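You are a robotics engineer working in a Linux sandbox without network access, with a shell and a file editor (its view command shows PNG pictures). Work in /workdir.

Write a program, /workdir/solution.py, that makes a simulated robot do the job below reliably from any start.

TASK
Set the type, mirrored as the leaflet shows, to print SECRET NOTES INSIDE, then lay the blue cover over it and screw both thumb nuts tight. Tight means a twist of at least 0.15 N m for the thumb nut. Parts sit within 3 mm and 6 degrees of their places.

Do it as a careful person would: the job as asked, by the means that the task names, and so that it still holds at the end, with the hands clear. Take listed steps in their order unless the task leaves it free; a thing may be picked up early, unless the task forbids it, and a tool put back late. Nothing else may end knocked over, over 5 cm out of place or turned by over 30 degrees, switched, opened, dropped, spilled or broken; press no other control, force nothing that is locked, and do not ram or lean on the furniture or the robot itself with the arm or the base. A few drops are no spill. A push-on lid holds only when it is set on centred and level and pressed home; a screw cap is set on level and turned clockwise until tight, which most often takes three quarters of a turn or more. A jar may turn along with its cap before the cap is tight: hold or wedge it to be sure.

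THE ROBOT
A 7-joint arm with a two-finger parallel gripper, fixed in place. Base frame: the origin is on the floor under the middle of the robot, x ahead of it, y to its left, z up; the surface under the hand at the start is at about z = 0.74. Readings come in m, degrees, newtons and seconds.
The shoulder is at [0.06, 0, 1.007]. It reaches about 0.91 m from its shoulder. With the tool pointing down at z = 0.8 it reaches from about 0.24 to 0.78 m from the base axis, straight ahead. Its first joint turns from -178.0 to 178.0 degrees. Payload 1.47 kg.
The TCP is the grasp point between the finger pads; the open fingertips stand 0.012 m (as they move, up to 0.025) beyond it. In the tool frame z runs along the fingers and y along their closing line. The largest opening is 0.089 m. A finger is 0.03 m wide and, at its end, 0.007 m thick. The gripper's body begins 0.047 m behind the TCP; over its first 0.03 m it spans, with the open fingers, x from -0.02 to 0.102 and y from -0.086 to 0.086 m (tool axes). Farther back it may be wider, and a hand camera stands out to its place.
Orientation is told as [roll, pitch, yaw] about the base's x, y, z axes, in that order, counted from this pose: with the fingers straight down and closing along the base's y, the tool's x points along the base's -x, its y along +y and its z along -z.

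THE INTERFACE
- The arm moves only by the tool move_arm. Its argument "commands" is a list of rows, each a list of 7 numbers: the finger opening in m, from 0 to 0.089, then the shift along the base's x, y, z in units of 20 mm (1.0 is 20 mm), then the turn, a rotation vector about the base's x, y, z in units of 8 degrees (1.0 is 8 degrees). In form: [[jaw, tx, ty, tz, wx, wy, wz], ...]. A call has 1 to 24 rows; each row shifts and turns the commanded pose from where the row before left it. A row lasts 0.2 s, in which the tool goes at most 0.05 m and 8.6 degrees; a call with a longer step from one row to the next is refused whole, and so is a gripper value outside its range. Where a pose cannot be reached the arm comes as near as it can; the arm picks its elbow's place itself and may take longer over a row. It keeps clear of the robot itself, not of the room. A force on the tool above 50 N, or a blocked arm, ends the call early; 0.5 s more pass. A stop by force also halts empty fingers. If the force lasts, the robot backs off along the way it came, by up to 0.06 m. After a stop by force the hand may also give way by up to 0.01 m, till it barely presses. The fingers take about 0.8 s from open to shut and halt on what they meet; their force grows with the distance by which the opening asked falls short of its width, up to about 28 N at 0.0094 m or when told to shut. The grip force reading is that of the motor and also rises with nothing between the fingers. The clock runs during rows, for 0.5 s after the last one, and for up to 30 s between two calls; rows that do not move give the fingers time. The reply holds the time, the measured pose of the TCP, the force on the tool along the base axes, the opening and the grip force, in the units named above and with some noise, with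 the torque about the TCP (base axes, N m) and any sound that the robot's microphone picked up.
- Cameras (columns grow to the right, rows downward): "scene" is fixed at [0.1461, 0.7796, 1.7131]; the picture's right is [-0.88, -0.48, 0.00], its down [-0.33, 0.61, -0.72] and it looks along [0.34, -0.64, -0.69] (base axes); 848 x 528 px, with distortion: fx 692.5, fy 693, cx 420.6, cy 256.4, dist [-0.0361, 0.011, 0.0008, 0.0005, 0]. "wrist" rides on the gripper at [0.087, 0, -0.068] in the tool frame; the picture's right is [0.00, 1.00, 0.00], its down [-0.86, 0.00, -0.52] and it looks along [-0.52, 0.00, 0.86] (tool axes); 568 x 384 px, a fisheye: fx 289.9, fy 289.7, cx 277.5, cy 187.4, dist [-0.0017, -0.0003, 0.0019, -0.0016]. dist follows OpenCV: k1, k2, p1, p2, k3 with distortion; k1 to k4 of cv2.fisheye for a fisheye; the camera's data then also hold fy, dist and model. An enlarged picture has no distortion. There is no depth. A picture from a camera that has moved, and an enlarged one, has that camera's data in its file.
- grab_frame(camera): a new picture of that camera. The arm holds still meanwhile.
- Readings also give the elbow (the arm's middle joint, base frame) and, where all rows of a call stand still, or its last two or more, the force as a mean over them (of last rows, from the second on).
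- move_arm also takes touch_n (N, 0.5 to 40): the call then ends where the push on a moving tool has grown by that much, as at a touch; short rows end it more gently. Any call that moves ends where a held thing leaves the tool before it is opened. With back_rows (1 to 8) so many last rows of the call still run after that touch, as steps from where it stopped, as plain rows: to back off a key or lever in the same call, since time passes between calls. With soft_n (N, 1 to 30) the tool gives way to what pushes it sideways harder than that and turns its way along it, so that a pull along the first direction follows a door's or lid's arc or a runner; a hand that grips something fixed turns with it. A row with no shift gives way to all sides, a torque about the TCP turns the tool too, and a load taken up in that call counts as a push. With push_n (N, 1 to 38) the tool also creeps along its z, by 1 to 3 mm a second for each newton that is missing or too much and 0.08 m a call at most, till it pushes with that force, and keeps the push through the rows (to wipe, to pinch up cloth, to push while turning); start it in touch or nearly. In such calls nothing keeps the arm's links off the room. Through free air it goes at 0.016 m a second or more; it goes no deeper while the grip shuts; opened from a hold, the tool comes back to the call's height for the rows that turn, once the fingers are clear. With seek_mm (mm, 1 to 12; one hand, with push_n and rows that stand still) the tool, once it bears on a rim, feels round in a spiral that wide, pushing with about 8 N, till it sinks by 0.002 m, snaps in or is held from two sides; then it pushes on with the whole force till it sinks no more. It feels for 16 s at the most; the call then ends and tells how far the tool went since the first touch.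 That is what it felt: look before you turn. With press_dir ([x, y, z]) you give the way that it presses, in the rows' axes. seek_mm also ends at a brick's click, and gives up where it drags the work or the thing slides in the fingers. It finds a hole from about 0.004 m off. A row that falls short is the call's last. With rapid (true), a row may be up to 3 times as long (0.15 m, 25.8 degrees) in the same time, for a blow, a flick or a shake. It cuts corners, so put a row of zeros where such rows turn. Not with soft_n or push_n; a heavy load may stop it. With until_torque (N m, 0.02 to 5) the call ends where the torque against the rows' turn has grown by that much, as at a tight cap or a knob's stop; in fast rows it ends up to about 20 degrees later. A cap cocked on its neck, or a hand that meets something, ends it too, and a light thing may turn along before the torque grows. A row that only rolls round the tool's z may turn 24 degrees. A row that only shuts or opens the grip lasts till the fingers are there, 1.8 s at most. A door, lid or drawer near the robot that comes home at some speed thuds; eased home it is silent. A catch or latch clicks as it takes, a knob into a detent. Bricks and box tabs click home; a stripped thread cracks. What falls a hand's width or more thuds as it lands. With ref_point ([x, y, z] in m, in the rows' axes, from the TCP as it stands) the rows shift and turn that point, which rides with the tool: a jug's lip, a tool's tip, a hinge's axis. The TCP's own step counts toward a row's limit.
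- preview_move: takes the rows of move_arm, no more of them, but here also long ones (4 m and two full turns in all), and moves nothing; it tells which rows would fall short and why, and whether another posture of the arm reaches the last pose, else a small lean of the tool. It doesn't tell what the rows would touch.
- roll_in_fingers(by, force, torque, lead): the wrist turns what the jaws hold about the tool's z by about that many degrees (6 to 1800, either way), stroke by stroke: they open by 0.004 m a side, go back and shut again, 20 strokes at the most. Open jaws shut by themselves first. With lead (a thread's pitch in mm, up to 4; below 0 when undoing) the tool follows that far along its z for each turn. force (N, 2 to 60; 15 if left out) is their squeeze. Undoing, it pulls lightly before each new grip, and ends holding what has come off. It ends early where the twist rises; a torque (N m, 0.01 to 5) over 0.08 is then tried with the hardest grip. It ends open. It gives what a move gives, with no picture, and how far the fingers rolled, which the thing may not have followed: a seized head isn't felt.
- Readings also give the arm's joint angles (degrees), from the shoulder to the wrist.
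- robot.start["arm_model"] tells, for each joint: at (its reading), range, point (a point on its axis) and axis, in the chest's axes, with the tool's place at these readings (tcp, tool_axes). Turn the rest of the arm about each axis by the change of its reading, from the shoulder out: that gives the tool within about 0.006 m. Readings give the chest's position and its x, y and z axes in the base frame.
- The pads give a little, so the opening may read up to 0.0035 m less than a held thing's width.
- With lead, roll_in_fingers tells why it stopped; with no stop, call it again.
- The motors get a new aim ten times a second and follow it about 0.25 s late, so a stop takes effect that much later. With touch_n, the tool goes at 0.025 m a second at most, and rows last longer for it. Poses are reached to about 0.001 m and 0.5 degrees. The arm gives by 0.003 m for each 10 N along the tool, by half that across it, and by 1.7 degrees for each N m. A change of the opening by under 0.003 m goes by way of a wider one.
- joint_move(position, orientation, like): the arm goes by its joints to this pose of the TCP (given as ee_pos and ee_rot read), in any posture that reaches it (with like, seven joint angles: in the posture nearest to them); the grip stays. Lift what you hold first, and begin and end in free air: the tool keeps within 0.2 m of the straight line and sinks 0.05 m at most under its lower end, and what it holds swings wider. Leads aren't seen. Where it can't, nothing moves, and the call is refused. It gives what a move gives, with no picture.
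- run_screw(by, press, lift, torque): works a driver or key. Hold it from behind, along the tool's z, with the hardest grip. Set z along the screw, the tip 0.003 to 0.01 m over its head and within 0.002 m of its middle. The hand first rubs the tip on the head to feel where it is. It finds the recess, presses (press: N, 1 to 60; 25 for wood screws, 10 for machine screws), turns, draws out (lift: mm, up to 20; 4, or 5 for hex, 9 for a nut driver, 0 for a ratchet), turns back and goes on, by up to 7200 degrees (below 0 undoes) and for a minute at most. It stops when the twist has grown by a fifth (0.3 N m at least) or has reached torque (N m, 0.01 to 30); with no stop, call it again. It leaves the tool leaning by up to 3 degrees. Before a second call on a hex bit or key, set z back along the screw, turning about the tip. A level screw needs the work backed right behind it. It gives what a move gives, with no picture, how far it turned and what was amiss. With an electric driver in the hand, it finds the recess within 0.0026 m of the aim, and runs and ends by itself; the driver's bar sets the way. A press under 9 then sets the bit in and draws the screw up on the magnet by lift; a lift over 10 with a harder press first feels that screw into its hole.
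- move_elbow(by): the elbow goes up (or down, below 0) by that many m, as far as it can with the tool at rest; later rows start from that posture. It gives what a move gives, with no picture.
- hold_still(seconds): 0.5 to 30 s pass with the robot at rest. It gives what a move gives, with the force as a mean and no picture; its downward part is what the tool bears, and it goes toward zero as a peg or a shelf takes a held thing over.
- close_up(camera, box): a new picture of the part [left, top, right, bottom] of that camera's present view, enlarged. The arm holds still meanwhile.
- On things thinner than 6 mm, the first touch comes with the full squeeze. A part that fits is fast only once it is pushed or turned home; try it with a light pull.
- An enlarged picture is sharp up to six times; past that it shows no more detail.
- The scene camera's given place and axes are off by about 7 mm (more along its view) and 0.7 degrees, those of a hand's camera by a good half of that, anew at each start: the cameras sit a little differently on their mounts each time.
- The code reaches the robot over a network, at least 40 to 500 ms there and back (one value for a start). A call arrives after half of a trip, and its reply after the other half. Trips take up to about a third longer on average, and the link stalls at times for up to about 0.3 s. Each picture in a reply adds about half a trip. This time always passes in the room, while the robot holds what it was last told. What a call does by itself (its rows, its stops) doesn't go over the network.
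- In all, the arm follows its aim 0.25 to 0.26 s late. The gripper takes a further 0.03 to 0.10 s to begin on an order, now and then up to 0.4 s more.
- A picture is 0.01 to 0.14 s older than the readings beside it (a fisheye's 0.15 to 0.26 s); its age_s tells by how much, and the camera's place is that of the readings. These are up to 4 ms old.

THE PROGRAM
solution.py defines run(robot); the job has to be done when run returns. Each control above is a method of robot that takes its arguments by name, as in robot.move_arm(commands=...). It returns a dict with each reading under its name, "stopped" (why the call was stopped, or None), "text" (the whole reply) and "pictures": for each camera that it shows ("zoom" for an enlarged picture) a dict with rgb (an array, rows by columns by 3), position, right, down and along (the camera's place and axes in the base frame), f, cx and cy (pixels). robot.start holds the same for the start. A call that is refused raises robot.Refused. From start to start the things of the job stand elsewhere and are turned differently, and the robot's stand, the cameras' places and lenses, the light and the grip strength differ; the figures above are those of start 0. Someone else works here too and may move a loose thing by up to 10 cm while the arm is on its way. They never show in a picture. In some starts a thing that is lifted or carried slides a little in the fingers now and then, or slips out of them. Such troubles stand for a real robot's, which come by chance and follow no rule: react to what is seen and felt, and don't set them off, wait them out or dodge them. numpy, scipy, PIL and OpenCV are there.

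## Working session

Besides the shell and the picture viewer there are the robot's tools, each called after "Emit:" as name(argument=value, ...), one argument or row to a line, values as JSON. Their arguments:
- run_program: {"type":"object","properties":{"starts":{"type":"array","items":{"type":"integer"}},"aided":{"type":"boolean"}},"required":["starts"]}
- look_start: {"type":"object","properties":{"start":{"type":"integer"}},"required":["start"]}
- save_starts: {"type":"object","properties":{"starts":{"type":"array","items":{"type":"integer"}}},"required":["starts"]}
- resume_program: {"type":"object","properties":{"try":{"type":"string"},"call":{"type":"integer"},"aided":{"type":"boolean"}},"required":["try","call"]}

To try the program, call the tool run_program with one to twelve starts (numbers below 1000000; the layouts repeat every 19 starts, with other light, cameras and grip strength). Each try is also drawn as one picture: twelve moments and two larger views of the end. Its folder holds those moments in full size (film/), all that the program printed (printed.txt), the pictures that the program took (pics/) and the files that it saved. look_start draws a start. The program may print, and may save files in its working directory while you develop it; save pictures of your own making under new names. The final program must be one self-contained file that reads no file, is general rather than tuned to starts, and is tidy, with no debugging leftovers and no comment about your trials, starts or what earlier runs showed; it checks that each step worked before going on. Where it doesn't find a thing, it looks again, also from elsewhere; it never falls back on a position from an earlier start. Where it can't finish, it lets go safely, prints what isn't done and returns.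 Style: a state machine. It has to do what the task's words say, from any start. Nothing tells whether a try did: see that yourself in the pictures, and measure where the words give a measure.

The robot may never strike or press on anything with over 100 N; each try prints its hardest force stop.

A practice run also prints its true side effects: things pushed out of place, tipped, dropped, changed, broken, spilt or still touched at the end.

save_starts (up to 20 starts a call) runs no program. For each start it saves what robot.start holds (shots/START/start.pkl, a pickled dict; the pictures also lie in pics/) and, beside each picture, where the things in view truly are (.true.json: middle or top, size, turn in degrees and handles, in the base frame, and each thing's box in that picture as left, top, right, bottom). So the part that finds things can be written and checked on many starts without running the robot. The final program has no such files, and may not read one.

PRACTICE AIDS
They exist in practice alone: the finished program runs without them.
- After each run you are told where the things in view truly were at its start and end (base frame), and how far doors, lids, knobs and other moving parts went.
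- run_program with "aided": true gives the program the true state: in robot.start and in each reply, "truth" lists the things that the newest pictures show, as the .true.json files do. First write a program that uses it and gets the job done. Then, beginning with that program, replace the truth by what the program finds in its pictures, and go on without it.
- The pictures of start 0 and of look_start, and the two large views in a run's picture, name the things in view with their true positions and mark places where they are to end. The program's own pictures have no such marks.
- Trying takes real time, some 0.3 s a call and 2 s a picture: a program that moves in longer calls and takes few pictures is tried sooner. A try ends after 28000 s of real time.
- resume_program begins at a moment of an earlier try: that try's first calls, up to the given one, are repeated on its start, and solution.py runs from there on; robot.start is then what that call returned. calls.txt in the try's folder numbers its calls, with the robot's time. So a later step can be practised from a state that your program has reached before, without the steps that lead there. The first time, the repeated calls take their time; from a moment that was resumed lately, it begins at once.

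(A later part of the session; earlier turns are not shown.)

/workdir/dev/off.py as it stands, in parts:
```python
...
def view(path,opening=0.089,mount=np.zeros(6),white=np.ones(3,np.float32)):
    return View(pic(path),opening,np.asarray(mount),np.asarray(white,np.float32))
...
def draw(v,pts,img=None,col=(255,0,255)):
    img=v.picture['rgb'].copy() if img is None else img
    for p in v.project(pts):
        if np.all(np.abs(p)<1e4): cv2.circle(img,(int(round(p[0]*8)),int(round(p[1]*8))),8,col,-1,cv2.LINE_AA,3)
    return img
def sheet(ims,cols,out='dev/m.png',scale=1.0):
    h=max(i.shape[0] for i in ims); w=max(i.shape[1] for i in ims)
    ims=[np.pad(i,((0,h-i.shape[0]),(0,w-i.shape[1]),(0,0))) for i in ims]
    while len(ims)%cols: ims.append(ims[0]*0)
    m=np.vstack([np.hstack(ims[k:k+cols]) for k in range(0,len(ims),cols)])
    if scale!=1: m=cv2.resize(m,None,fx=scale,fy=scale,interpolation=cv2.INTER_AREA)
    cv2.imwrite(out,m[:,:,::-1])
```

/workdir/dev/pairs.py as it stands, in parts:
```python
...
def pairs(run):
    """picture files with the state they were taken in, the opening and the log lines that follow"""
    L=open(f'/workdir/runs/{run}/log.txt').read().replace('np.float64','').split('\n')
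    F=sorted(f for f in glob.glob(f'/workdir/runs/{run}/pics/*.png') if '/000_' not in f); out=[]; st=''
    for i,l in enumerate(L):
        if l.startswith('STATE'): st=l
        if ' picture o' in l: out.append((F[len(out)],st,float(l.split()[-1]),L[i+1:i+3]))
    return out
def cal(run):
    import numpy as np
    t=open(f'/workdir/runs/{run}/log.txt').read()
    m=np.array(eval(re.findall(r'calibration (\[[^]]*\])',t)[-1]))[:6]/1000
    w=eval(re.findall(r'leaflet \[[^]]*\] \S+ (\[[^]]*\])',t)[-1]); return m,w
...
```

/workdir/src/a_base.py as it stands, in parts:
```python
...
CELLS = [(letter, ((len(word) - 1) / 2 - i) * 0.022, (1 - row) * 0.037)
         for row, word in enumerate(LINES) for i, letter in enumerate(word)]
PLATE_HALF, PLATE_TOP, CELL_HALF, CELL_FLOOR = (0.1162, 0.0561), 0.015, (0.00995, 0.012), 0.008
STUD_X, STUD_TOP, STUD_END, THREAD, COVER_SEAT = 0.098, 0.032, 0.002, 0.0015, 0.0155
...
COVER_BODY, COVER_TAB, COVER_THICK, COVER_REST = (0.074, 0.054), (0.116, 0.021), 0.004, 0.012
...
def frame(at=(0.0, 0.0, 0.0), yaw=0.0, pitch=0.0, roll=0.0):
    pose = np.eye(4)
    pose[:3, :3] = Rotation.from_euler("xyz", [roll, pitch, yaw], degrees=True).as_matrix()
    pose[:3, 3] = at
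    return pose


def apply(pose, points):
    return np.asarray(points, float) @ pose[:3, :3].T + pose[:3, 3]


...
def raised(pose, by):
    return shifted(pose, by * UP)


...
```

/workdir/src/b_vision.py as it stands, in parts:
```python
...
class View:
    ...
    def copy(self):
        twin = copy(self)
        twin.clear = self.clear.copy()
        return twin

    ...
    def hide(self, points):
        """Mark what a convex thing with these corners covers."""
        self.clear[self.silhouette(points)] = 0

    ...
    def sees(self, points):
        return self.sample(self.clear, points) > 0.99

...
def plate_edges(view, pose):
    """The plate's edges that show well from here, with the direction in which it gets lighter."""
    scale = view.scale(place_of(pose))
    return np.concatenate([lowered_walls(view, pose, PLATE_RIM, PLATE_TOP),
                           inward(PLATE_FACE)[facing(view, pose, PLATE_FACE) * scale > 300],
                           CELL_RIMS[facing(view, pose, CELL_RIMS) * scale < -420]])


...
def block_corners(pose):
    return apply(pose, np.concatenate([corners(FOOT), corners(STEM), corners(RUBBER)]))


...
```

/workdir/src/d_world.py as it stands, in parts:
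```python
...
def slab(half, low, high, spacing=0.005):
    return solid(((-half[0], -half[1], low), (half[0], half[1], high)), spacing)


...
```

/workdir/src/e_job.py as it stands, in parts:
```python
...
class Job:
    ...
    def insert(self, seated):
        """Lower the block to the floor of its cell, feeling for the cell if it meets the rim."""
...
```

```bash
cd /workdir && cat src/e_job.py
```

```text
# ---------------------------------------------------------------- the job

class Stuck(Exception):
    """The job cannot go on."""


class Job:
    """The state machine: each state is a method that returns the next one."""

    def __init__(self, robot):
        self.arm, self.world = Arm(robot), World()
        self.tries = Counter()
        self.far_view = self.target = self.grasp = self.hold = None
        self.margin, self.width, self.misses, self.unsure = 0.0, 0.0, 0, False

    def run(self):
        state = self.locate
        try:
            while state:
                log("STATE", state.__name__, round(time.time() - self.t0), self.target and (self.target.kind, place_of(self.target.pose).round(4).tolist(), round(yaw_of(self.target.pose))))  #DBG
                state = state()
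        except (Stuck, self.arm.robot.Refused) as reason:
            self.give_up(reason)
    t0 = time.time()  #DBG

    def attempt(self, what, limit):
        """Count a try at the present step; gives how many came before it."""
        key = (what, len(self.world.set_cells), self.world.covered, len(self.world.tight))
        self.tries[key] += 1
        if self.tries[key] > limit:
            raise Stuck(f"could not {what}")
        return self.tries[key] - 1

    # -- moving and looking

    def travel(self, goal, rest=1):
        """Go over the things to a pose; False if the hand didn't get there. High poses near the
        base are reached by the joints, since straight moves there turn the shoulder over."""
        arm, world = self.arm, self.world
        opening = max(arm.width, arm.jaw)
        ends = np.array([place_of(arm.pose), place_of(goal)])
        gates = []
        if arm.is_tangled():
            gates = [(frame((x, 0, world.table + 0.29), 180),) * 2 for x in (0.54, 0.48, 0.6)]
        elif ends[:, 2].max() > world.table + GATE_HEIGHT and np.hypot(*ends.T[:2]).min() < GATE_REACH:
            gates = [(world.gate(arm.aim), world.gate(goal))]
        for leave, enter in gates:
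            if np.linalg.norm(step_from(arm.aim, leave)[0]) > 0.002:
                arm.follow(world.route(arm.aim, leave, opening))
            arm.mind_elbow(0.02 if arm.is_tangled() else 0.14)
            with suppress(arm.robot.Refused):
                arm.jump(enter)
                break
        arm.mind_elbow(0.14)
        return arm.follow(world.route(arm.aim, goal, opening), rest)

    def rise(self):
        pose = self.arm.aim
        goal = frame((*pose[:2, 3], max(pose[2, 3], self.world.table + CARRY)), yaw_of(pose), pitch_of(pose))
        return self.arm.go(goal, rest=1)

    def look_down(self, x, y, height=0.33, pitch=25, half=142, aside=(0.0, 0.0)):
        """A picture of the table around a place, from above it or as near as the arm gets."""
        world = self.world
        pose = camera_over([x + aside[0] + 0.004 * (20 - pitch), y + aside[1], world.table + height], 180, pitch)
        outward = place_of(pose) * [1, 1, 0]
        pose = shifted(pose, max(0, 0.28 / np.linalg.norm(outward) - 1) * outward)
        while (not reachable(pose) or gap(pose, OPEN, world.leaflet) < 0.03) and np.hypot(*pose[:2, 3]) > 0.35:
            pose = shifted(pose, -0.02 * outward)
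        self.travel(pose, rest=2)
        return self.arm.look((x, y, world.table + 0.02), half)

    def hide_type(self, view, above=PLATE_TOP):
        """Mark what the set type covers, as far as it stands above that height."""
        for index in self.world.set_cells:
            points = block_corners(np.eye(4))
            points[:, 2] = points[:, 2].clip(above - CELL_FLOOR)
            view.hide(apply(self.world.cell(index), points[0 if above == PLATE_TOP else 8:]))

    def track_plate(self, view):
        """Bring the plate's pose up to date; False if it isn't where it was."""
        world, view = self.world, view.copy()
        self.hide_type(view)
        covers = [cover.pose for cover in world.loose("cover")] + [raised(world.plate, COVER_SEAT)] * world.covered
        for cover, half in itertools.product(covers, (COVER_BODY, COVER_TAB)):
            view.hide(apply(cover, slab(np.add(half, 0.001), 0, COVER_THICK, 1)))
        pose, share = fit_plate(view, world.plate)
        log("plate", place_of(pose)[:2] * 1000, yaw_of(pose), "share", share)  #DBG
        if share > 0.45:
            world.plate = pose
        return share > 0.45

    def refind_plate(self):
        """Look for the plate from above, around where it was; gives the picture."""
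        world = self.world
        before = world.plate
        x, y, _ = place_of(before)
        for aside in ((0, 0), (-0.05, 0.12), (-0.05, -0.12)):
            view = self.look_down(x, y, pitch=40, half=190, aside=aside)
            view.hide(world.leaflet)
            for pose in (before, find_plate(view, world.table, (x, y), 0.28, yaw_of(before), 50)[0]):
                world.plate = pose
                if self.track_plate(view):
                    return view
            world.plate = before
        raise Stuck("the plate is not to be seen")

    def notice(self, view):
        """Note the blocks and nuts that stand on the table in a picture."""
        world = self.world
        things = [thing for thing in find_blocks(view, world.table) + find_nuts(view, world.table)
                  if world.is_bare(thing.pose)]
        log("seen", [(t.kind, *place_of(t.pose)[:2].round(4).tolist(), round(yaw_of(t.pose), 1), round(float(t.score), 3)) for t in things])  #DBG
        world.learn(things)
        return things

    def suspect(self, views):
        """Note the patches of wood or brass in these pictures that nothing known explains."""
        world = self.world
        for view in views:
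            for blob in find_blobs(view, world.unexplained(view)[0], world.table + 0.015):
                if world.within_work([blob], 0.2)[0] and all(
                        np.linalg.norm(blob - other) > 0.025 for other in world.blobs + world.foreign):
                    world.blobs.append(blob)
        log("blobs", np.array(world.blobs))  #DBG

    def spot_cover(self, view, middle, half, heights=(COVER_REST, 0.0, 0.025, 0.04)):
        """Find the cover in a picture, lying at about one of these heights over the table."""
        world, view, fits = self.world, view.copy(), []
        self.hide_type(view, NUT_SEAT)
        for height in heights:
            pose, score = find_cover(view, world.table + height, middle, half)
            pose, share, found = fit_edges(view, view.blue, pose, cover_edges, FREE, (0.005, 0.003, 0.0015), 0.01)
            log("cover", place_of(pose), yaw_of(pose), lean_of(pose), "score", score, share, found[3])  #DBG
            if score > 0.2 and share > 0.5 and found[3] > 50:
                fits.append(Thing("cover", pose, share))
        cover = max(fits, key=lambda fit: fit.score, default=None)
        if cover:
            world.learn([cover])
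            world.rest = cover.pose if world.rest is None else world.rest
        return cover

    # -- states: getting to know the table

    def locate(self):
        """Find the leaflet, which is in the way, and the plate."""
        arm, world = self.arm, self.world
        side = (0.05, 0.25, -0.2, 0.05)[self.attempt("find the plate", 4)]
        arm.jump(camera_over([0.52, side, world.table + 0.44], 180, 55))
        picture = arm.look().picture
        rgb = np.float32(picture["rgb"][180:300, 120:450]).reshape(-1, 3) + 1
        arm.white = np.median(rgb / rgb.mean(1, keepdims=True), axis=0)
        self.far_view = View(picture, arm.width, arm.mount, arm.white)
        leaflet = find_leaflet(self.far_view, world.table)
        if leaflet is None:
            return self.locate
        world.leaflet = tent(leaflet)
        log("leaflet", place_of(leaflet), yaw_of(leaflet), arm.white)  #DBG
        arm.jump(camera_over([0.50, side, world.table + 0.46], 180, 31))
        view = arm.look()
        view.hide(world.leaflet[:len(world.leaflet) // 2])
        world.plate, score = find_plate(view, world.table, (0.56, side), 0.48)
        log("plate found", place_of(world.plate), yaw_of(world.plate), score)  #DBG
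        return self.calibrate if score > 0.4 else self.locate

    def calibrate(self):
        """Learn from the plate how the camera sits on the hand, then measure the leaflet anew."""
        arm, world = self.arm, self.world
        middle = apply(world.plate, (0, 0, PLATE_TOP))
        views = []
        for yaw, pitch in ((90, 0), (90, 48), (180, 15), (270, 48), (270, 0)):
            sight = frame(yaw=yaw, pitch=pitch - 25)[:3, 2]
            far, near = (camera_over(middle + reach * sight, yaw, pitch) for reach in (0.25, 0.15))
            arm.jump(far)
            views.append(arm.look(middle, 160))
            if not pitch:
                arm.feel(near, rest=2)
                views.append(arm.look(middle, 160))
                arm.go(far)
        mount, plate, share = calibrate(views, world.plate, arm.mount)
        if share < 0.4:
            return self.locate
        arm.mount, world.plate, world.table = mount, plate, plate[2, 3]
        self.far_view.set_mount(mount)
        leaflet = find_leaflet(self.far_view, world.table)
        if leaflet is not None:
            world.leaflet = tent(leaflet)
        return self.survey

    def missing(self):
        """What is still needed and not known to lie anywhere."""
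        needed = Counter(letter for index, (letter, _, _) in enumerate(CELLS)
                         if index not in self.world.set_cells)
        needed.update(["nut"] * (2 - len(self.world.tight)) + ["cover"] * (not self.world.covered))
        return needed - Counter(thing.kind for thing in self.world.things)

    def survey(self):
        """Look the table over, tile by tile, until all that is needed has been seen."""
        world = self.world
        turn = self.attempt("find and reach all that is needed", 5)
        self.arm.jaw = OPEN
        world.things, world.foreign, views = [], [], []
        x, y, _ = place_of(world.plate)
        if not world.covered:
            self.spot_cover(self.look_down(x + 0.08, y, 0.36, 31, 190), (x + 0.08, y), 0.35)
        if turn or world.set_cells:
            views.append(self.refind_plate())
        rows = (((0.76, 33), (0.57, 22), (0.38, 14)), ((0.82, 40), (0.66, 28), (0.48, 18), (0.32, 10)))[turn % 2]
        columns = y + 0.25 * (np.arange(len(rows) + 1) - len(rows) / 2)
        for number, (row, pitch) in enumerate(rows):
            for column in columns[::(-1) ** number]:
                if abs(column) < 0.66 and self.missing():
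                    views.append(self.look_down(row, column, 0.33 - 0.015 * turn, pitch))
                    self.notice(views[-1])
        log("missing", dict(self.missing()))  #DBG
        if self.missing():
            self.suspect(views)
        return self.choose

    def look_around(self):
        """Something is amiss: look at the plate, and around the place where the thing was last."""
        world = self.world
        self.arm.jaw, self.hold, self.unsure = OPEN, None, False
        x, y, _ = place_of(self.target.pose)
        side = (-1) ** self.attempt("find the " + self.target.kind + " again", 24)
        views = [self.look_down(x, y, half=175, aside=(0.0, 0.1 * side))]
        if self.target.kind == "cover":
            self.spot_cover(views[0], (x, y), 0.35)
        views.append(self.refind_plate())
        for view in views:
            self.notice(view)
        self.suspect(views)
        return self.choose

    def examine(self):
        """Look at an unexplained patch from three sides and find out what lies there, and how."""
        world = self.world
        self.attempt("tell what lies about", 40)
        self.arm.jaw = OPEN
        blob, views = world.blobs.pop(0), []
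        for aside in ((-0.03, 0.09), (0.07, 0.0), (-0.03, -0.09)):
            views.append(self.look_down(*blob[:2], 0.22, 25, 80, aside))
            self.notice(views[-1])
        stray = fit_stray([(view, *world.unexplained(view)) for view in views], blob)
        if stray is None or stray.score < 0.8:
            world.foreign += [blob] * (stray is not None)
            return self.choose
        log("stray", stray.kind, place_of(stray.pose), stray.pose[:3, 2].round(2), stray.pose[:3, 0].round(2), stray.score)  #DBG
        if (stray.kind == "stray nut" and world.covered and abs(stray.pose[2, 2]) > 0.97
                and apart(stray.pose, self.next_stud()) < 0.004):
            self.target, self.width, world.blobs = stray, 2 * NUT_RADIUS, []
            self.travel(self.nut_hand(NUT_GRIP + 0.03))
            return self.turn_nut
        world.things.append(stray)
        world.blobs = [other for other in world.blobs if np.linalg.norm(other - place_of(stray.pose)) > 0.03]
        return self.choose

    # -- states: taking things

    def next_cell(self):
        return min(set(range(len(CELLS))) - set(self.world.set_cells), default=None)

    def choose(self):
        """Pick the thing that comes next, and of several alike the one that is easiest to take."""
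        world = self.world
        if world.blobs:
            return self.examine
        if self.plan([thing for thing in world.things if thing.kind in STRAY_PARTS]):
            return self.fetch
        if self.next_cell() is not None:
            kind = CELLS[self.next_cell()][0]
        elif len(world.type) < len(CELLS):
            return self.check_type
        elif not world.covered:
            kind = "cover"
        elif len(world.tight) < 2:
            kind = "nut"
        else:
            return self.finish
        if self.plan(world.loose(kind)):
            return self.fetch
        if kind != "cover" and world.loose(kind):
            world.loose(kind)[0].kind = "stray nut" if kind == "nut" else "stray block"
            return self.choose
        return self.survey

    def plan(self, things):
        """Make one of these things the target; False if there is no way to take any."""
        for self.margin in (0.003, 0.0005):
            options = [(thing, self.world.grasp_for(thing, self.margin, 2 * self.misses)) for thing in things]
            options = [(thing, grasp) for thing, grasp in options if grasp]
            if options:
                self.target, self.grasp = min(options, key=lambda option: (
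                    not option[1].final, apart(option[0].pose, self.world.plate)))
                return True
        return False

    def fetch(self):
        """Go above the thing and look at it closely."""
        arm, world, kind = self.arm, self.world, self.target.kind
        self.attempt("take the " + kind, 24)
        arm.jaw = self.grasp.opening
        above = raised(self.grasp.hand, APPROACH)
        self.travel(above, rest=2)
        if kind in STRAY_PARTS:
            return self.take
        world.forget(self.target)
        place = place_of(self.target.pose)
        if kind == "cover":
            view = arm.look(apply(above, (-0.06, 0, -0.085)), 170)
            seen = [self.spot_cover(view, place, 0.16, [place[2] - world.table])]
        else:
            seen = self.notice(arm.look(place + 0.015 * UP, 80))
        seen = [thing for thing in seen if thing and thing.kind == kind and apart(thing.pose, self.target.pose) < 0.012]
        if not seen:
            return self.look_around
        if not self.plan(seen):
            return self.choose
        shift, turn = step_from(above, raised(self.grasp.hand, APPROACH))
        return self.fetch if np.linalg.norm(shift) > 0.006 or np.linalg.norm(turn) > 6 else self.take

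    def take(self):
        """Go down to the thing and shut the fingers on it."""
        arm, kind, grasp = self.arm, self.target.kind, self.grasp
        log("grasp", place_of(grasp.hand), yaw_of(grasp.hand), pitch_of(grasp.hand), grasp.final, grasp.release, grasp.width, grasp.opening)  #DBG
        self.world.forget(self.target)
        self.width = 0.0
        if arm.feel(raised(grasp.hand, 0.002)):
            arm.settle(grasp.hand, 0.0012 if kind in GLYPHS else 0.0005, 3)
            hold = inverse(arm.pose) @ self.target.pose
            self.width = arm.grip(0.0)
        exact = grasp.final and kind not in STRAY_PARTS
        if not (-0.004 < self.width - grasp.width < 0.002 if exact else abs(self.width - grasp.width) < 0.009):
            self.misses += 1
            arm.grip(grasp.opening)
            self.rise()
            return self.look_around
        self.misses = 0
        self.hold = frame((hold[0, 3], 0, hold[2, 3]), pitch=-pitch_of(arm.pose))
        if exact:
            return {"cover": self.carry_cover, "nut": self.start_nut}.get(kind, self.set_block)
        if kind in STRAY_PARTS:
            self.hold = grasp.hold
        elif kind in GLYPHS:
            self.hold = self.hold @ frame(yaw=round(yaw_of(hold) / 90) * 90)
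        return self.park

    def holding(self):
        return self.arm.width > 0.6 * self.width

    def dropped(self):
        """The thing has left the fingers: look for it below."""
        log("DROPPED", self.target.kind)  #DBG
        self.target = Thing(self.target.kind, self.arm.pose)
        self.hold = None
        self.rise()
        return self.check_cover if self.target.kind == "cover" else self.look_around

    def put_back(self):
        """The held thing can't go to its place now: put it down, and then look at the work."""
        if self.holding():
            self.rise()
        if not self.holding():
            return self.dropped
        self.unsure = True
        return self.return_cover if self.target.kind == "cover" else self.park

    def set_down(self, hand):
        """Carry the held thing there and lower it until it bears; False if it stopped too high."""
        arm = self.arm
        there = self.travel(raised(hand, APPROACH), rest=0)
        if there and self.holding() and arm.feel(raised(hand, 0.004), 3.0) and self.holding():
            arm.lower(0.012, 3.0, 0.0015)
        return self.holding() and arm.pose[2, 3] < hand[2, 3] + 0.015 and apart(arm.pose, hand) < 0.01

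    def park(self):
        """Put the held thing down where it can be taken the right way."""
        arm, world, kind = self.arm, self.world, self.target.kind
        self.attempt("put down the " + kind, 12)
        pitch = pitch_of(arm.aim) if self.grasp.release is None else self.grasp.release
        hand = world.parking(kind, self.hold, pitch, self.width + 0.014, 0.3 * place_of(world.plate) + 0.7 * place_of(arm.pose))
        if hand is None:
            raise Stuck("there is no free place on the table")
        log("parking", place_of(hand), twist_of(hand), pitch_of(hand), lean_of(hand @ self.hold))  #DBG
        self.target = Thing(kind, hand @ self.hold)
        if not self.set_down(hand):
            world.things.append(Thing("something", self.target.pose))
            return self.put_back
        arm.grip(self.width + 0.014)
        self.hold = None
        self.rise()
        if kind in STRAY_PARTS:
            self.unsure |= not self.notice(self.look_down(*self.target.pose[:2, 3], 0.22, 25, 45))
        else:
            world.learn([Thing(kind, level(self.target.pose, world.table))])
        return self.look_around if self.unsure else self.choose

    # -- states: the type

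    def bring(self, hand):
        """Carry the held thing to a pose just above the plate; False if it didn't get there."""
        arm = self.arm
        if arm.pose[2, 3] > hand[2, 3] + 0.015 or apart(arm.pose, hand) > 0.015:
            if not self.travel(raised(hand, 0.03), rest=0):
                return False
        return (self.holding() and arm.feel(hand, 4.0, rest=2) and self.holding()
                and np.linalg.norm(step_from(arm.pose, hand)[1]) < 3)

    def set_block(self):
        """Stand the held block in its cell."""
        arm, world, index = self.arm, self.world, self.next_cell()
        if self.attempt("set the " + self.target.kind, 16) % 4 == 3:
            return self.put_back
        if not self.bring(world.cell(index) @ frame((-0.005, 0, 0.019)) @ inverse(self.hold)):
            return self.put_back
        view = arm.look(apply(arm.pose @ self.hold, (-0.03, 0, 0)), 135)
        hold = fit_held_block(view, self.target.kind, self.hold)
        if hold is None or abs(pitch_of(hold)) > 20:
            return self.put_back
        self.hold = hold
        view.hide(block_corners(view.hand @ hold))
        if not self.track_plate(view):
            return self.put_back
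        if not self.insert(world.cell(index) @ inverse(hold)):
            return self.set_block if self.holding() else self.dropped
        self.target = Thing(self.target.kind, level(arm.pose @ hold, world.table + CELL_FLOOR))
        arm.grip(self.grasp.width + 0.006)
        self.hold = None
        self.rise()
        return self.check_block

    def insert(self, seated):
        """Lower the block to the floor of its cell, feeling for the cell if it meets the rim."""
        arm, depth = self.arm, PLATE_TOP - CELL_FLOOR
        ready = raised(seated, depth + 0.002)
        if arm.feel(ready, 4.0):
            arm.settle(ready)
            log("aim error", (place_of(arm.pose) - place_of(ready)) * 1000)  #DBG
            arm.lower(depth + 0.007, 5.0)
        log("insert", (place_of(arm.pose) - place_of(seated)) * 1000)  #DBG
        rim = arm.pose[2, 3] - seated[2, 3]
        if self.holding() and 0.0025 < rim < depth + 0.002:
            arm.lower(0.008, 9.0, 0.001)
            log("press", (place_of(arm.pose) - place_of(seated)) * 1000)  #DBG
        calm = True
        if self.holding() and max(0.0025, rim - 0.004) < arm.pose[2, 3] - seated[2, 3] < depth + 0.002:
            calm = arm.seek(2.5)
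            log("seek", (place_of(arm.pose) - place_of(seated)) * 1000)  #DBG
        if self.holding() and calm and arm.pose[2, 3] - seated[2, 3] < max(0.0025, rim - 0.005):
            return True
        if rim > 0.0025:
            self.hold = raised(self.hold, np.clip(depth + 0.0003 - rim, -0.008, 0.002))
        arm.send([(0.006 * UP, np.zeros(3))] * 2 + [STILL])
        arm.aim = arm.pose
        return False

    def stands(self, view, letter, near):
        """The pose of the block that stands there, or None."""
        pose, likeness = fit_letter(view, letter, near)
        log("in cell", letter, apply(inverse(near), place_of(pose))[:2] * 1000, wrap(yaw_of(pose) - yaw_of(near)), likeness)  #DBG
        return pose if likeness > 0.85 and apart(pose, near) < 0.0025 and abs(wrap(yaw_of(pose) - yaw_of(near))) < 6 else None

    def check_block(self):
        """See that the block stands where it was left, and how far the plate has given way."""
        world, index = self.world, self.next_cell()
        view = self.arm.look(apply(world.cell(index), (-0.02, 0, 0.01)), 110)
        pose = self.stands(view, self.target.kind, self.target.pose)
        if pose is None:
            return self.look_around
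        world.set_cells.append(index)
        if apart(pose, world.cell(index)) > 0.002:
            world.plate = shifted(world.plate, place_of(pose) - place_of(world.cell(index)))
        self.track_plate(view)
        return self.choose

    def check_type(self):
        """Read the whole type before it is covered. A wrong block has to come out again, and so
        have those after it in its line, which leave the fingers no room."""
        world = self.world
        self.arm.jaw = OPEN
        turn = self.attempt("read the type", 12) % 3
        x, y, _ = place_of(world.plate)
        view = self.look_down(x, y, 0.24, 25, 165, ((0, 0), (-0.03, 0.04), (0.02, -0.04))[turn])
        if not self.track_plate(view):
            self.refind_plate()
            return self.check_type
        for index, (letter, _, _) in enumerate(CELLS):
            pose = self.stands(view, letter, world.cell(index))
            if pose is not None:
                world.type[index] = inverse(world.plate) @ pose
        wrong = [index for index in world.set_cells if index not in world.type]
        if not wrong or turn < 2:
            return self.choose
        after = [index for index in world.type if any(other < index and CELLS[other][2] == CELLS[index][2] for other in wrong)]
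        world.things += [Thing("stray block", world.cell(index)) for index in after]
        world.set_cells, world.type = list(set(world.type) - set(after)), {}
        self.target = Thing("stray block", world.cell(wrong[0]))
        return self.look_around
```

```bash
cd /workdir && cat src/f_rest.py; cat dev/st.py; cat dev/x5.py
```

```text
    # -- states: the cover

    def fit_held_cover(self):
        """Look at the cover in the fingers; gives the picture, or None if it isn't seen."""
        view = self.arm.look(apply(self.arm.pose @ self.hold, (0.04, 0, 0)), 170)
        fits = [fit_edges(view, view.blue, view.hand @ frame(pitch=droop) @ self.hold, cover_edges,
                          FREE, (0.004, 0.002, 0.001), 0.01) for droop in (0, -4, 4, -8)]
        pose, share, found = max(fits, key=lambda fit: fit[1])
        hold = inverse(view.hand) @ pose
        log("held cover", place_of(hold) * 1000, yaw_of(hold), pitch_of(hold), lean_of(hold), "share", share, found[3], "at", place_of(pose) * 1000, yaw_of(pose), pitch_of(pose))  #DBG
        if share < 0.5:
            return None
        self.hold = hold
        return view

    def track_type(self, view):
        """Bring the plate's pose up to date by the letters; False if too few are where they were."""
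        world, pairs = self.world, []
        for index, stood in world.type.items():
            if view.sees(apply(world.plate @ stood, FACE[::7])).all():
                pose, likeness = fit_letter(view, CELLS[index][0], world.plate @ stood)
                if likeness > 0.85:
                    pairs.append((place_of(stood), place_of(pose)))
        if len(pairs) < 4:
            return False
        stood, seen = np.transpose(pairs, (1, 0, 2))
        fit = least_squares(lambda x: 1000 * (apply(nudged(world.plate, x, LEVEL), stood) - seen)[:, :2].ravel(),
                            np.zeros(3), loss="cauchy", f_scale=0.3)
        log("type", len(pairs), fit.x, fit.fun.round(2))  #DBG
        world.plate = nudged(world.plate, fit.x, LEVEL)
        return True

    def cover_hand(self, height):
        """The hand pose that holds the cover so high over its seat."""
        hands = [self.world.plate @ frame((0, 0, COVER_SEAT + height), yaw) @ inverse(self.hold) for yaw in (0, 180)]
        return min(hands, key=lambda hand: abs(twist_of(hand) - twist_of(self.arm.pose)))

    def carry_cover(self):
        """Bring the cover over the plate, high enough that it may droop."""
        if self.bring(self.cover_hand(0.045)) and self.fit_held_cover():
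            return self.lay_cover
        return self.put_back

    def lay_cover(self):
        """Lower the cover over the type and the studs, until it or the fingertips bear."""
        arm = self.arm
        if self.attempt("lay the cover", 24) % 6 == 5:
            return self.put_back
        view = arm.feel(self.cover_hand(0.029), 3.0, rest=2) and self.holding() and self.fit_held_cover()
        if not view or not self.track_type(view):
            return self.put_back
        ready = self.cover_hand(0.025)
        if arm.feel(ready, 3.0):
            arm.settle(ready, 0.0003, 5, 0.15)
            log("aim error", step_from(ready, arm.pose)[0] * 1000, step_from(ready, arm.pose)[1])  #DBG
            arm.lower(0.027, 3.0, 0.002)
        log("cover lowered", step_from(self.cover_hand(0), arm.pose)[0] * 1000, step_from(ready, arm.pose)[1])  #DBG
        if not self.holding():
            return self.dropped
        if arm.pose[2, 3] > self.cover_hand(0.011)[2, 3]:
            arm.feel(raised(arm.aim, ready[2, 3] + 0.004 - arm.aim[2, 3]), 10.0)
            return self.lay_cover
        arm.grip(self.grasp.opening)
        self.hold = None
        self.rise()
        return self.check_cover

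    def return_cover(self):
        """Put the cover back on its rest; the type is then read anew."""
        arm, world = self.arm, self.world
        self.attempt("put the cover back", 4)
        hands = [level(world.rest, world.table + COVER_REST) @ frame(yaw=yaw) @ inverse(self.hold) for yaw in (0, 180)]
        hand = min(hands, key=lambda hand: (not reachable(hand), abs(twist_of(hand) - twist_of(arm.pose))))
        if not self.set_down(hand):
            return self.put_back
        self.target, world.type = Thing("cover", hand @ self.hold), {}
        arm.grip(self.grasp.opening)
        self.hold = None
        self.rise()
        return self.look_around

    def check_cover(self):
        """See whether the cover lies flat on the plate; if not, it is a loose thing again."""
        world = self.world
        self.arm.jaw = OPEN
        x, y, _ = place_of(world.plate)
        view = self.look_down(x, y, 0.26, 25, 190)
        cover = self.spot_cover(view, (x, y), 0.25, (COVER_SEAT, 0.0, 0.028, 0.04))
        if not cover:
            return self.look_around
        self.track_plate(view)
        off = inverse(raised(world.plate, COVER_SEAT)) @ cover.pose
        log("cover on", place_of(off) * 1000, yaw_of(off), lean_of(off), cover.score)  #DBG
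        if np.linalg.norm(place_of(off)) < 0.004 and lean_of(off) < 2:
            world.forget(cover)
            world.covered = True
        return self.choose

    # -- states: the nuts

    def next_stud(self):
        return self.world.stud(1 if 1 not in self.world.tight else -1)

    def nut_hand(self, height, twist=335):
        """The hand pose, ready to turn clockwise, in which the TCP is so high over the stud's foot."""
        place = place_of(self.next_stud()) + height * UP
        return frame(place, azimuth(place) + twist)

    def start_nut(self):
        """Set the held nut on its stud."""
        arm = self.arm
        if self.attempt("set a nut on its stud", 16) % 4 == 3:
            return self.put_back
        if not self.bring(self.nut_hand(STUD_TOP + 0.008) @ inverse(self.hold)):
            return self.put_back
        view = arm.look(apply(arm.pose @ self.hold, (-0.03, 0, 0)), 150)
        for freedom in (0, 2):
            pose, share, found = fit_edges(view, view.tint / 200, view.hand @ self.hold, nut_edges,
                                           (freedom,), (0.005, 0.002, 0.0015), 0.01, 0.0006)
            hold = inverse(view.hand) @ pose
            log("held nut", (place_of(hold) - place_of(self.hold)) * 1000, place_of(self.hold) * 1000, share, found[3])  #DBG
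            if share > 0.4 and (apart(hold, self.hold) < 0.0013 or self.tries["missed the stud"] % 2):
                self.hold = hold
                break
        view.hide(nut_corners(pose))
        if not self.track_plate(view):
            return self.put_back
        ready = self.nut_hand(STUD_TOP + 0.003) @ inverse(self.hold)
        if arm.feel(ready, 3.0):
            arm.settle(ready)
            log("aim error", step_from(ready, arm.pose)[0] * 1000)  #DBG
            arm.lower(0.009, 5.0, 0.001)
        log("nut touches", step_from(ready, arm.pose)[0] * 1000)  #DBG
        return self.thread_nut if self.holding() else self.dropped

    def thread_nut(self):
        """Turn the nut under a light push, and try with a light pull whether the thread has taken it."""
        arm = self.arm
        arm.send([STILL] * 4, push_n=8.0)
        nut = level(arm.pose @ self.hold, 0)
        log("nut sunk", (arm.pose @ self.hold)[2, 3] - self.world.table)  #DBG
        turns = np.linspace(0, 25 - twist_of(arm.aim), 41)[1:]
        arm.follow([nut @ frame(yaw=turn) @ inverse(nut) @ arm.aim for turn in turns], push_n=6.0)
        low = arm.pose[2, 3]
        arm.send([(0.0045 * UP, np.zeros(3))] + [STILL] * 3)
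        pull = -arm.reply["mean force"][2]
        log("pull", pull, arm.pose[2, 3] - low, (arm.pose @ self.hold)[2, 3] - self.world.table)  #DBG
        if not self.holding():
            return self.dropped
        if pull > 2.0 or arm.pose[2, 3] < low + 0.0008:
            arm.send([(-0.002 * UP, np.zeros(3))])
            self.hold = None
            return self.turn_nut
        self.tries["missed the stud"] += 1
        sunk = self.world.table + STUD_TOP - (level(arm.pose, low) @ self.hold)[2, 3]
        if abs(sunk) < 0.006:
            self.hold = raised(self.hold, sunk - 0.001)
        arm.send([(0.006 * UP, np.zeros(3))] * 2 + [STILL])
        arm.aim = arm.pose
        return self.start_nut

    def straddle(self, twist):
        """Let go of the nut, turn back and centre the open fingers on it; gives the picture."""
        arm = self.arm
        arm.grip(NUT_OPENING)
        arm.aim = arm.pose
        arm.roll(twist - twist_of(arm.aim))
        arm.feel(self.nut_hand(NUT_GRIP, twist), 4.0, rest=2)
        view = arm.look(apply(arm.pose, (-0.03, 0, -0.02)), 150)
        for height in (NUT_SEAT, STUD_TOP - 0.004):
            view.hide(nut_corners(raised(self.next_stud(), height)))
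        self.track_plate(view)
        arm.settle(self.nut_hand(NUT_GRIP, twist), 0.0004, 3)

    def turn_nut(self):
        """Give the nut one stroke of the wrist."""
        arm = self.arm
        self.attempt("screw a nut down", 16)
        self.straddle(335)
        arm.grip(0.0)
        if not self.holding():
            return self.dropped
        arm.send([(-0.002 * UP, np.zeros(3))])
        free = arm.roll(25 - twist_of(arm.aim), until_torque=0.12)
        log("stroke", free, twist_of(arm.pose), arm.pose[2, 3] - self.world.table)  #DBG
        return self.turn_nut if free else self.tighten_nut

    def tighten_nut(self):
        """Tighten the nut by torque, and see that it has come all the way down."""
        arm = self.arm
        torque = (0.3, 0.3, 0.26, 0.22, 0.2)[self.attempt("tighten a nut", 5)]
        self.straddle(250)
        tight = arm.twist(torque)
        seat = raised(self.next_stud(), NUT_SEAT)
        depth = stud_depth(arm.look(place_of(seat) + NUT_HEIGHT * UP, 60), seat)
        log("tight", tight, depth, arm.reply.get("fingers rolled"))  #DBG
        if not tight or depth is None or depth > 0.002:
            return self.turn_nut
        self.world.tight.append(-1 if 1 in self.world.tight else 1)
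        self.rise()
        return self.choose

    # -- states: the end

    def finish(self):
        """Take the hand away."""
        self.arm.jaw = OPEN
        x, y, _ = place_of(self.world.plate)
        self.track_plate(self.look_down(x, y, 0.24, 25, 165))
        print("The type is set, the cover lies on it and both thumb nuts are tight.")

    def give_up(self, reason):
        """Put down what is held, take the hand away and tell what is left undone."""
        arm, world = self.arm, self.world
        with suppress(Stuck, arm.robot.Refused):
            if self.hold is not None and self.holding():
                self.tries.clear()
                self.rise()
                (self.return_cover if self.target.kind == "cover" else self.park)()
        with suppress(arm.robot.Refused):
            if self.hold is not None and self.holding():
                arm.lower(arm.pose[2, 3] - world.table, 3.0, 0.005)
            arm.grip(min(OPEN, arm.width + 0.008))
            self.rise()
        undone = {f"{len(CELLS) - len(world.set_cells)} blocks are not set": self.next_cell() is not None,
                  "the cover is not on": not world.covered,
                  f"{2 - len(world.tight)} thumb nuts are not tight": len(world.tight) < 2}
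        print(f"Stopped: {reason}. Not done: " + ", ".join(text for text in undone if undone[text]) + ".")

def run(robot):
    _LOG.append(open('log.txt', 'w'))  #DBG
    Job(robot).run()
"""state sequence per step, with chosen log lines: st.py run [regex] [first] [last]"""
import sys,re
L=open(f'/workdir/runs/{sys.argv[1]}/log.txt').read().replace('np.float64','').replace('np.int64','').split('\n')
rx=sys.argv[2] if len(sys.argv)>2 else 'SCATTER|DROPPED|stray (b|s)|parking'
short=dict(choose='',fetch='f',take='t',set_block='s',check_block='CB\n',look_around='LA',examine='EX',dropped='',park='pk',survey='SURVEY',put_back='PB',turn_nut='n')
out=''
for l in L:
    if l.startswith('STATE'):
        n=l.split()[1]; out+=short.get(n,n)+' ' if short.get(n,n) else ''
    elif rx and re.match(rx,l): out+='{'+re.sub(r'(\.\d{3})\d+',r'\1',l).replace('stray stray','').replace(', ',',')+'} '
rows=out.split('\n'); a=int(sys.argv[3]) if len(sys.argv)>3 else 0; b=int(sys.argv[4]) if len(sys.argv)>4 else 99
for i,r in list(enumerate(rows))[a:b]: print(i,r[:1500])

# dev: scatter things on purpose
def _scatter():
    def wrap_state(name, first):
        orig=getattr(Job,name); done=set()
        def state(self):
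            w,arm=self.world,self.arm
            key=(len(w.set_cells),w.covered,len(w.tight))
            if key in done or len(w.set_cells)<first: return orig(self)
            done.add(key)
            rng=np.random.default_rng(int(abs(w.plate[1,3])*1e6)+len(done)+len(name)*100)
            if name=='set_block' and rng.random()<0.25: return orig(self)
            if name=='carry_cover':
                goal=shifted(self.cover_hand(0.045),(rng.uniform(0,0.08),rng.uniform(-0.02,0.02),0))
            else:
                s=rng.uniform(0.15,1.1); end=w.cell(self.next_cell()) if name=='set_block' else self.next_stud()
                p=place_of(arm.pose)*(1-s)+place_of(end)*s+np.r_[rng.normal(0,0.012,2),0]; p[2]=w.table+CARRY+rng.uniform(0,0.02)
                goal=frame(p,yaw_of(arm.pose),rng.choice([0,0,12,20,28]))
            self.travel(goal,rest=0)
            log("SCATTER",name,place_of(arm.pose),pitch_of(arm.pose))
            arm.jaw=0.06; arm.send([(rng.normal(0,0.008,3)*[1,1,0],np.zeros(3))]*3); arm.grip(0.0)
            return self.dropped
        state.__name__=name; setattr(Job,name,state)
    wrap_state('set_block',2); wrap_state('carry_cover',0); wrap_state('start_nut',0)
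_scatter()
```

```bash
cd /workdir && grep -n -A28 "STATE start_nut" runs/022_start2/log.txt | grep -v "^[0-9]*-   #[0-9]* t " | cut -c1-220 | head -70; cat dev/ed.py; cat dev/off.py | head -50; cat dev/pairs.py
```

```text
1537:STATE start_nut 2160 ('nut', [0.5454, -0.1454, 0.7402], 0)
1539-SCATTER start_nut [0.5316, -0.0192, 0.8427] 0.0
1542-STATE dropped 2165 ('nut', [0.5454, -0.1454, 0.7402], 0)
1543-DROPPED nut
1545-STATE look_around 2166 ('nut', [0.56, -0.0217, 0.8432], 178)
1550-   #917 picture off [0.5, 0.0, -0.2] opening 0.089
1554-   #921 picture off [0.4, 0.2, 0.0] opening 0.089
1555-plate [521.1196, 79.7457] -90.1204 share 1.0
1556-seen [('nut', 0.5935, 0.2915, np.float64(-0.0), 0.514)]
1557-seen [('nut', 0.5931, 0.2926, np.float64(-0.0), 0.514)]
1558-blobs [[0.5499, -0.0219, 0.7552]]
1559-STATE choose 2187 ('nut', [0.56, -0.0217, 0.8432], 178)
1560-STATE examine 2187 ('nut', [0.56, -0.0217, 0.8432], 178)
1564-   #925 picture off [-0.3, 0.1, 0.2] opening 0.089
1565-seen []
--
1608:STATE start_nut 2274 ('nut', [0.5394, -0.0911, 0.7402], 0)
1611-   #954 picture off [-0.1, 0.1, 0.3] opening 0.0268
1612-held nut [-0.3867, 0.0, -0.0007] [0.1469, 0.0, -27.3137] 0.8182 44
1613-plate [523.7389, 79.4947] -90.1356 share 0.5
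1620-aim error [0.401, 0.7589, 0.4751]
1622-nut touches [-0.299, 0.3589, -2.8249]
1623-STATE thread_nut 2302 ('nut', [0.5394, -0.0911, 0.7402], 0)
1625-nut sunk 0.0319
1629-pull 0.52 0.002 0.0338
1631:STATE start_nut 2350 ('nut', [0.5394, -0.0911, 0.7402], 0)
1634-   #969 picture off [0.1, 0.2, -0.1] opening 0.0268
1635-held nut [1.0094, -0.0, 0.0018] [-0.2398, 0.0, -28.089] 0.7727 44
1636-plate [521.3582, 79.6456] -90.1389 share 0.5
1640-aim error [0.106, 0.0996, -0.6195]
1642-nut touches [0.006, -0.3004, -7.2195]
1643-STATE thread_nut 2378 ('nut', [0.5394, -0.0911, 0.7402], 0)
1645-nut sunk 0.0277
1649-pull 6.69 0.0009 0.0267
1651-STATE turn_nut 2419 ('nut', [0.5394, -0.0911, 0.7402], 0)
1655-   #982 picture off [0.1, -0.3, 0.1] opening 0.036
1656-plate [522.2589, 79.1581] -89.7326 share 0.8
import re
def sub(p,a,b):
    s=open(p).read(); assert s.count(a)==1,(p,a,s.count(a)); open(p,'w').write(s.replace(a,b))
def method(p,name,new):
    s=open(p).read(); m=re.search(r'^    def '+name+r'\(.*?(?=^    def |^    # -- |^\S|\Z)',s,re.S|re.M); assert m,name
    tail=re.search(r'\n*$',m.group(0)).group(0)
    open(p,'w').write(s[:m.start()]+(new.strip('\n')+tail if new else '')+s[m.end():])
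def func(p,name,new):
    s=open(p).read(); m=re.search(r'^def '+name+r'\(.*?(?=^\S|\Z)',s,re.S|re.M); assert m,name
    open(p,'w').write(s[:m.start()]+(new.strip('\n')+'\n\n\n' if new else '')+s[m.end():])
A,B,C,D,E,F=['/workdir/src/'+x+'.py' for x in 'a_base b_vision c_arm d_world e_job f_rest'.split()]
import sys,json,glob,time,os; import numpy as np, cv2
import types
S=types.ModuleType('S'); sys.modules['S']=S
exec(''.join(open(f).read() for f in sorted(glob.glob('/workdir/src/[a-z]_*.py'))),S.__dict__)
globals().update({k:v for k,v in S.__dict__.items() if not k.startswith('__')})
def pic(path):
    d=json.load(open(path[:-4]+'.json')); d['rgb']=cv2.imread(path)[:,:,::-1].copy(); return d
def view(path,opening=0.089,mount=np.zeros(6),white=np.ones(3,np.float32)):
    return View(pic(path),opening,np.asarray(mount),np.asarray(white,np.float32))
def white_of(path):
    rgb=pic(path)['rgb'][60:230,120:450].reshape(-1,3).astype(np.float32); w=np.median(rgb/(rgb.mean(1,keepdims=True)+1e-3),0); return w
def draw(v,pts,img=None,col=(255,0,255)):
    img=v.picture['rgb'].copy() if img is None else img
    for p in v.project(pts):
        if np.all(np.abs(p)<1e4): cv2.circle(img,(int(round(p[0]*8)),int(round(p[1]*8))),8,col,-1,cv2.LINE_AA,3)
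    return img
def sheet(ims,cols,out='dev/m.png',scale=1.0):
    h=max(i.shape[0] for i in ims); w=max(i.shape[1] for i in ims)
    ims=[np.pad(i,((0,h-i.shape[0]),(0,w-i.shape[1]),(0,0))) for i in ims]
    while len(ims)%cols: ims.append(ims[0]*0)
    m=np.vstack([np.hstack(ims[k:k+cols]) for k in range(0,len(ims),cols)])
    if scale!=1: m=cv2.resize(m,None,fx=scale,fy=scale,interpolation=cv2.INTER_AREA)
    cv2.imwrite(out,m[:,:,::-1])
import re,glob,sys
def pairs(run):
    """picture files with the state they were taken in, the opening and the log lines that follow"""
    L=open(f'/workdir/runs/{run}/log.txt').read().replace('np.float64','').split('\n')
    F=sorted(f for f in glob.glob(f'/workdir/runs/{run}/pics/*.png') if '/000_' not in f); out=[]; st=''
    for i,l in enumerate(L):
        if l.startswith('STATE'): st=l
        if ' picture o' in l: out.append((F[len(out)],st,float(l.split()[-1]),L[i+1:i+3]))
    return out
def cal(run):
    import numpy as np
    t=open(f'/workdir/runs/{run}/log.txt').read()
    m=np.array(eval(re.findall(r'calibration (\[[^]]*\])',t)[-1]))[:6]/1000
    w=eval(re.findall(r'leaflet \[[^]]*\] \S+ (\[[^]]*\])',t)[-1]); return m,w
if __name__=='__main__':
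    for p in pairs(sys.argv[1]):
        if sys.argv[2] in p[1]: print(p[0].split('/')[-1],p[1][6:30],p[3][0][:90])
```

```bash
cd /workdir && python3 dev/pairs.py 022_start2 _nut | head -30; grep -A8 "STATE turn_nut" runs/022_start2/log.txt | grep "^plate"; cat > dev/t50.py <<'E'
import sys; sys.path.insert(0,'dev')
from off import *
from pairs import *
run='022_start2'; m,w=cal(run); P=[p for p in pairs(run) if 'start_nut' in p[1] or 'turn_nut' in p[1]]
ims=[]
plate=frame((0.5212,0.0797,0.7402),-90.12)
for f,st,op,_ in P[:4]:
    v=view(f,op,m,w)
    img=v.picture['rgb'].copy()
    vv=v.copy()
    for i in range(17):
        c=plate@frame((*CELLS[i][1:],CELL_FLOOR)); pts=block_corners(np.eye(4)); pts[:,2]=pts[:,2].clip(0.007); vv.hide(apply(c,pts))
    for half in (COVER_BODY,COVER_TAB): vv.hide(apply(raised(plate,COVER_SEAT),slab(np.add(half,0.001),0,COVER_THICK,1)))
    e=plate_edges(vv,plate); p=apply(plate,e[:,0]); s=vv.sees(p)
    img=draw(v,p[s],img,(0,255,0)); ims.append(img)
    print(f,op,s.sum(),img.shape)
sheet(ims,2,scale=0.9)
E
python3 dev/t50.py
```

```text
951_zoom.png start_nut 2274 ('nut', [ held nut [-0.3867, 0.0, -0.0007] [0.1469, 0.0, -27.3137] 0.8182 44
962_zoom.png start_nut 2350 ('nut', [ held nut [1.0094, -0.0, 0.0018] [-0.2398, 0.0, -28.089] 0.7727 44
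965_zoom.png turn_nut 2419 ('nut', [0 plate [522.2589, 79.1581] -89.7326 share 0.8
979_zoom.png turn_nut 2444 ('nut', [0 plate [521.8545, 79.329] -89.7441 share 0.9
983_zoom.png turn_nut 2465 ('nut', [0 plate [521.7948, 79.3256] -89.8981 share 0.9
987_zoom.png turn_nut 2492 ('nut', [0 plate [521.658, 79.7451] -89.857 share 0.8
989_zoom.png turn_nut 2520 ('nut', [0 plate [522.1333, 79.5682] -89.9004 share 0.8
994_zoom.png turn_nut 2548 ('nut', [0 plate [521.3864, 79.6417] -90.1173 share 0.8
plate [522.2589, 79.1581] -89.7326 share 0.8
plate [521.8545, 79.329] -89.7441 share 0.9
plate [521.7948, 79.3256] -89.8981 share 0.9
plate [521.658, 79.7451] -89.857 share 0.8
plate [522.1333, 79.5682] -89.9004 share 0.8
plate [521.3864, 79.6417] -90.1173 share 0.8
/workdir/runs/022_start2/pics/951_zoom.png 0.0268 17 (568, 568, 3)
/workdir/runs/022_start2/pics/962_zoom.png 0.0268 57 (568, 568, 3)
/workdir/runs/022_start2/pics/965_zoom.png 0.036 0 (568, 568, 3)
/workdir/runs/022_start2/pics/979_zoom.png 0.0364 55 (568, 568, 3)
```

View /workdir/dev/m.png

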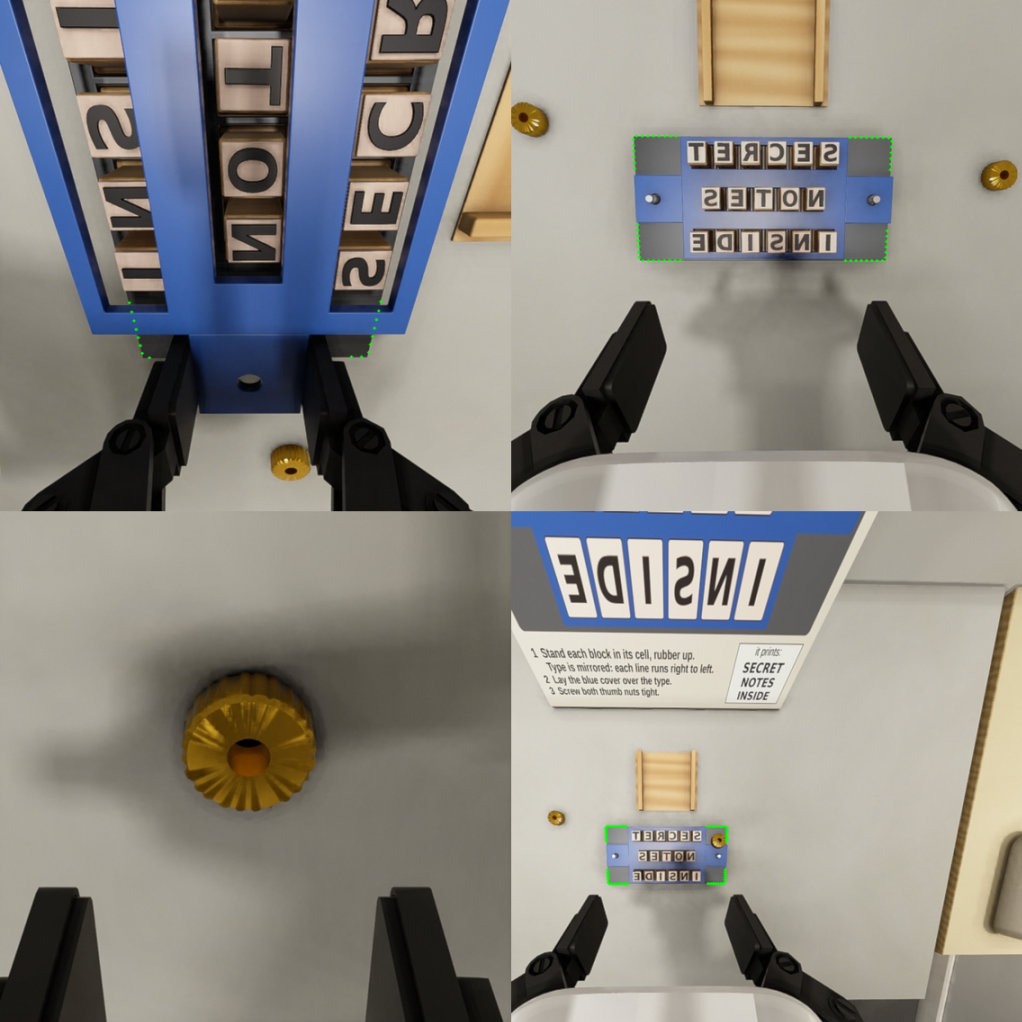

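```bash
cd /workdir && sed -i "s|F=sorted(f for f in glob.glob(f'/workdir/runs/{run}/pics/\*.png') if '/000_' not in f)|F=sorted((f for f in glob.glob(f'/workdir/runs/{run}/pics/*.png') if '/000_' not in f),key=lambda f:int(f.split('/')[-1].split('_')[0]))|" dev/pairs.py && python3 dev/t50.py
```

```text
/workdir/runs/022_start2/pics/1017_zoom.png 0.0268 60 (568, 568, 3)
/workdir/runs/022_start2/pics/1032_zoom.png 0.0268 60 (568, 568, 3)
/workdir/runs/022_start2/pics/1045_zoom.png 0.036 58 (568, 568, 3)
/workdir/runs/022_start2/pics/1055_zoom.png 0.0364 56 (568, 568, 3)
```

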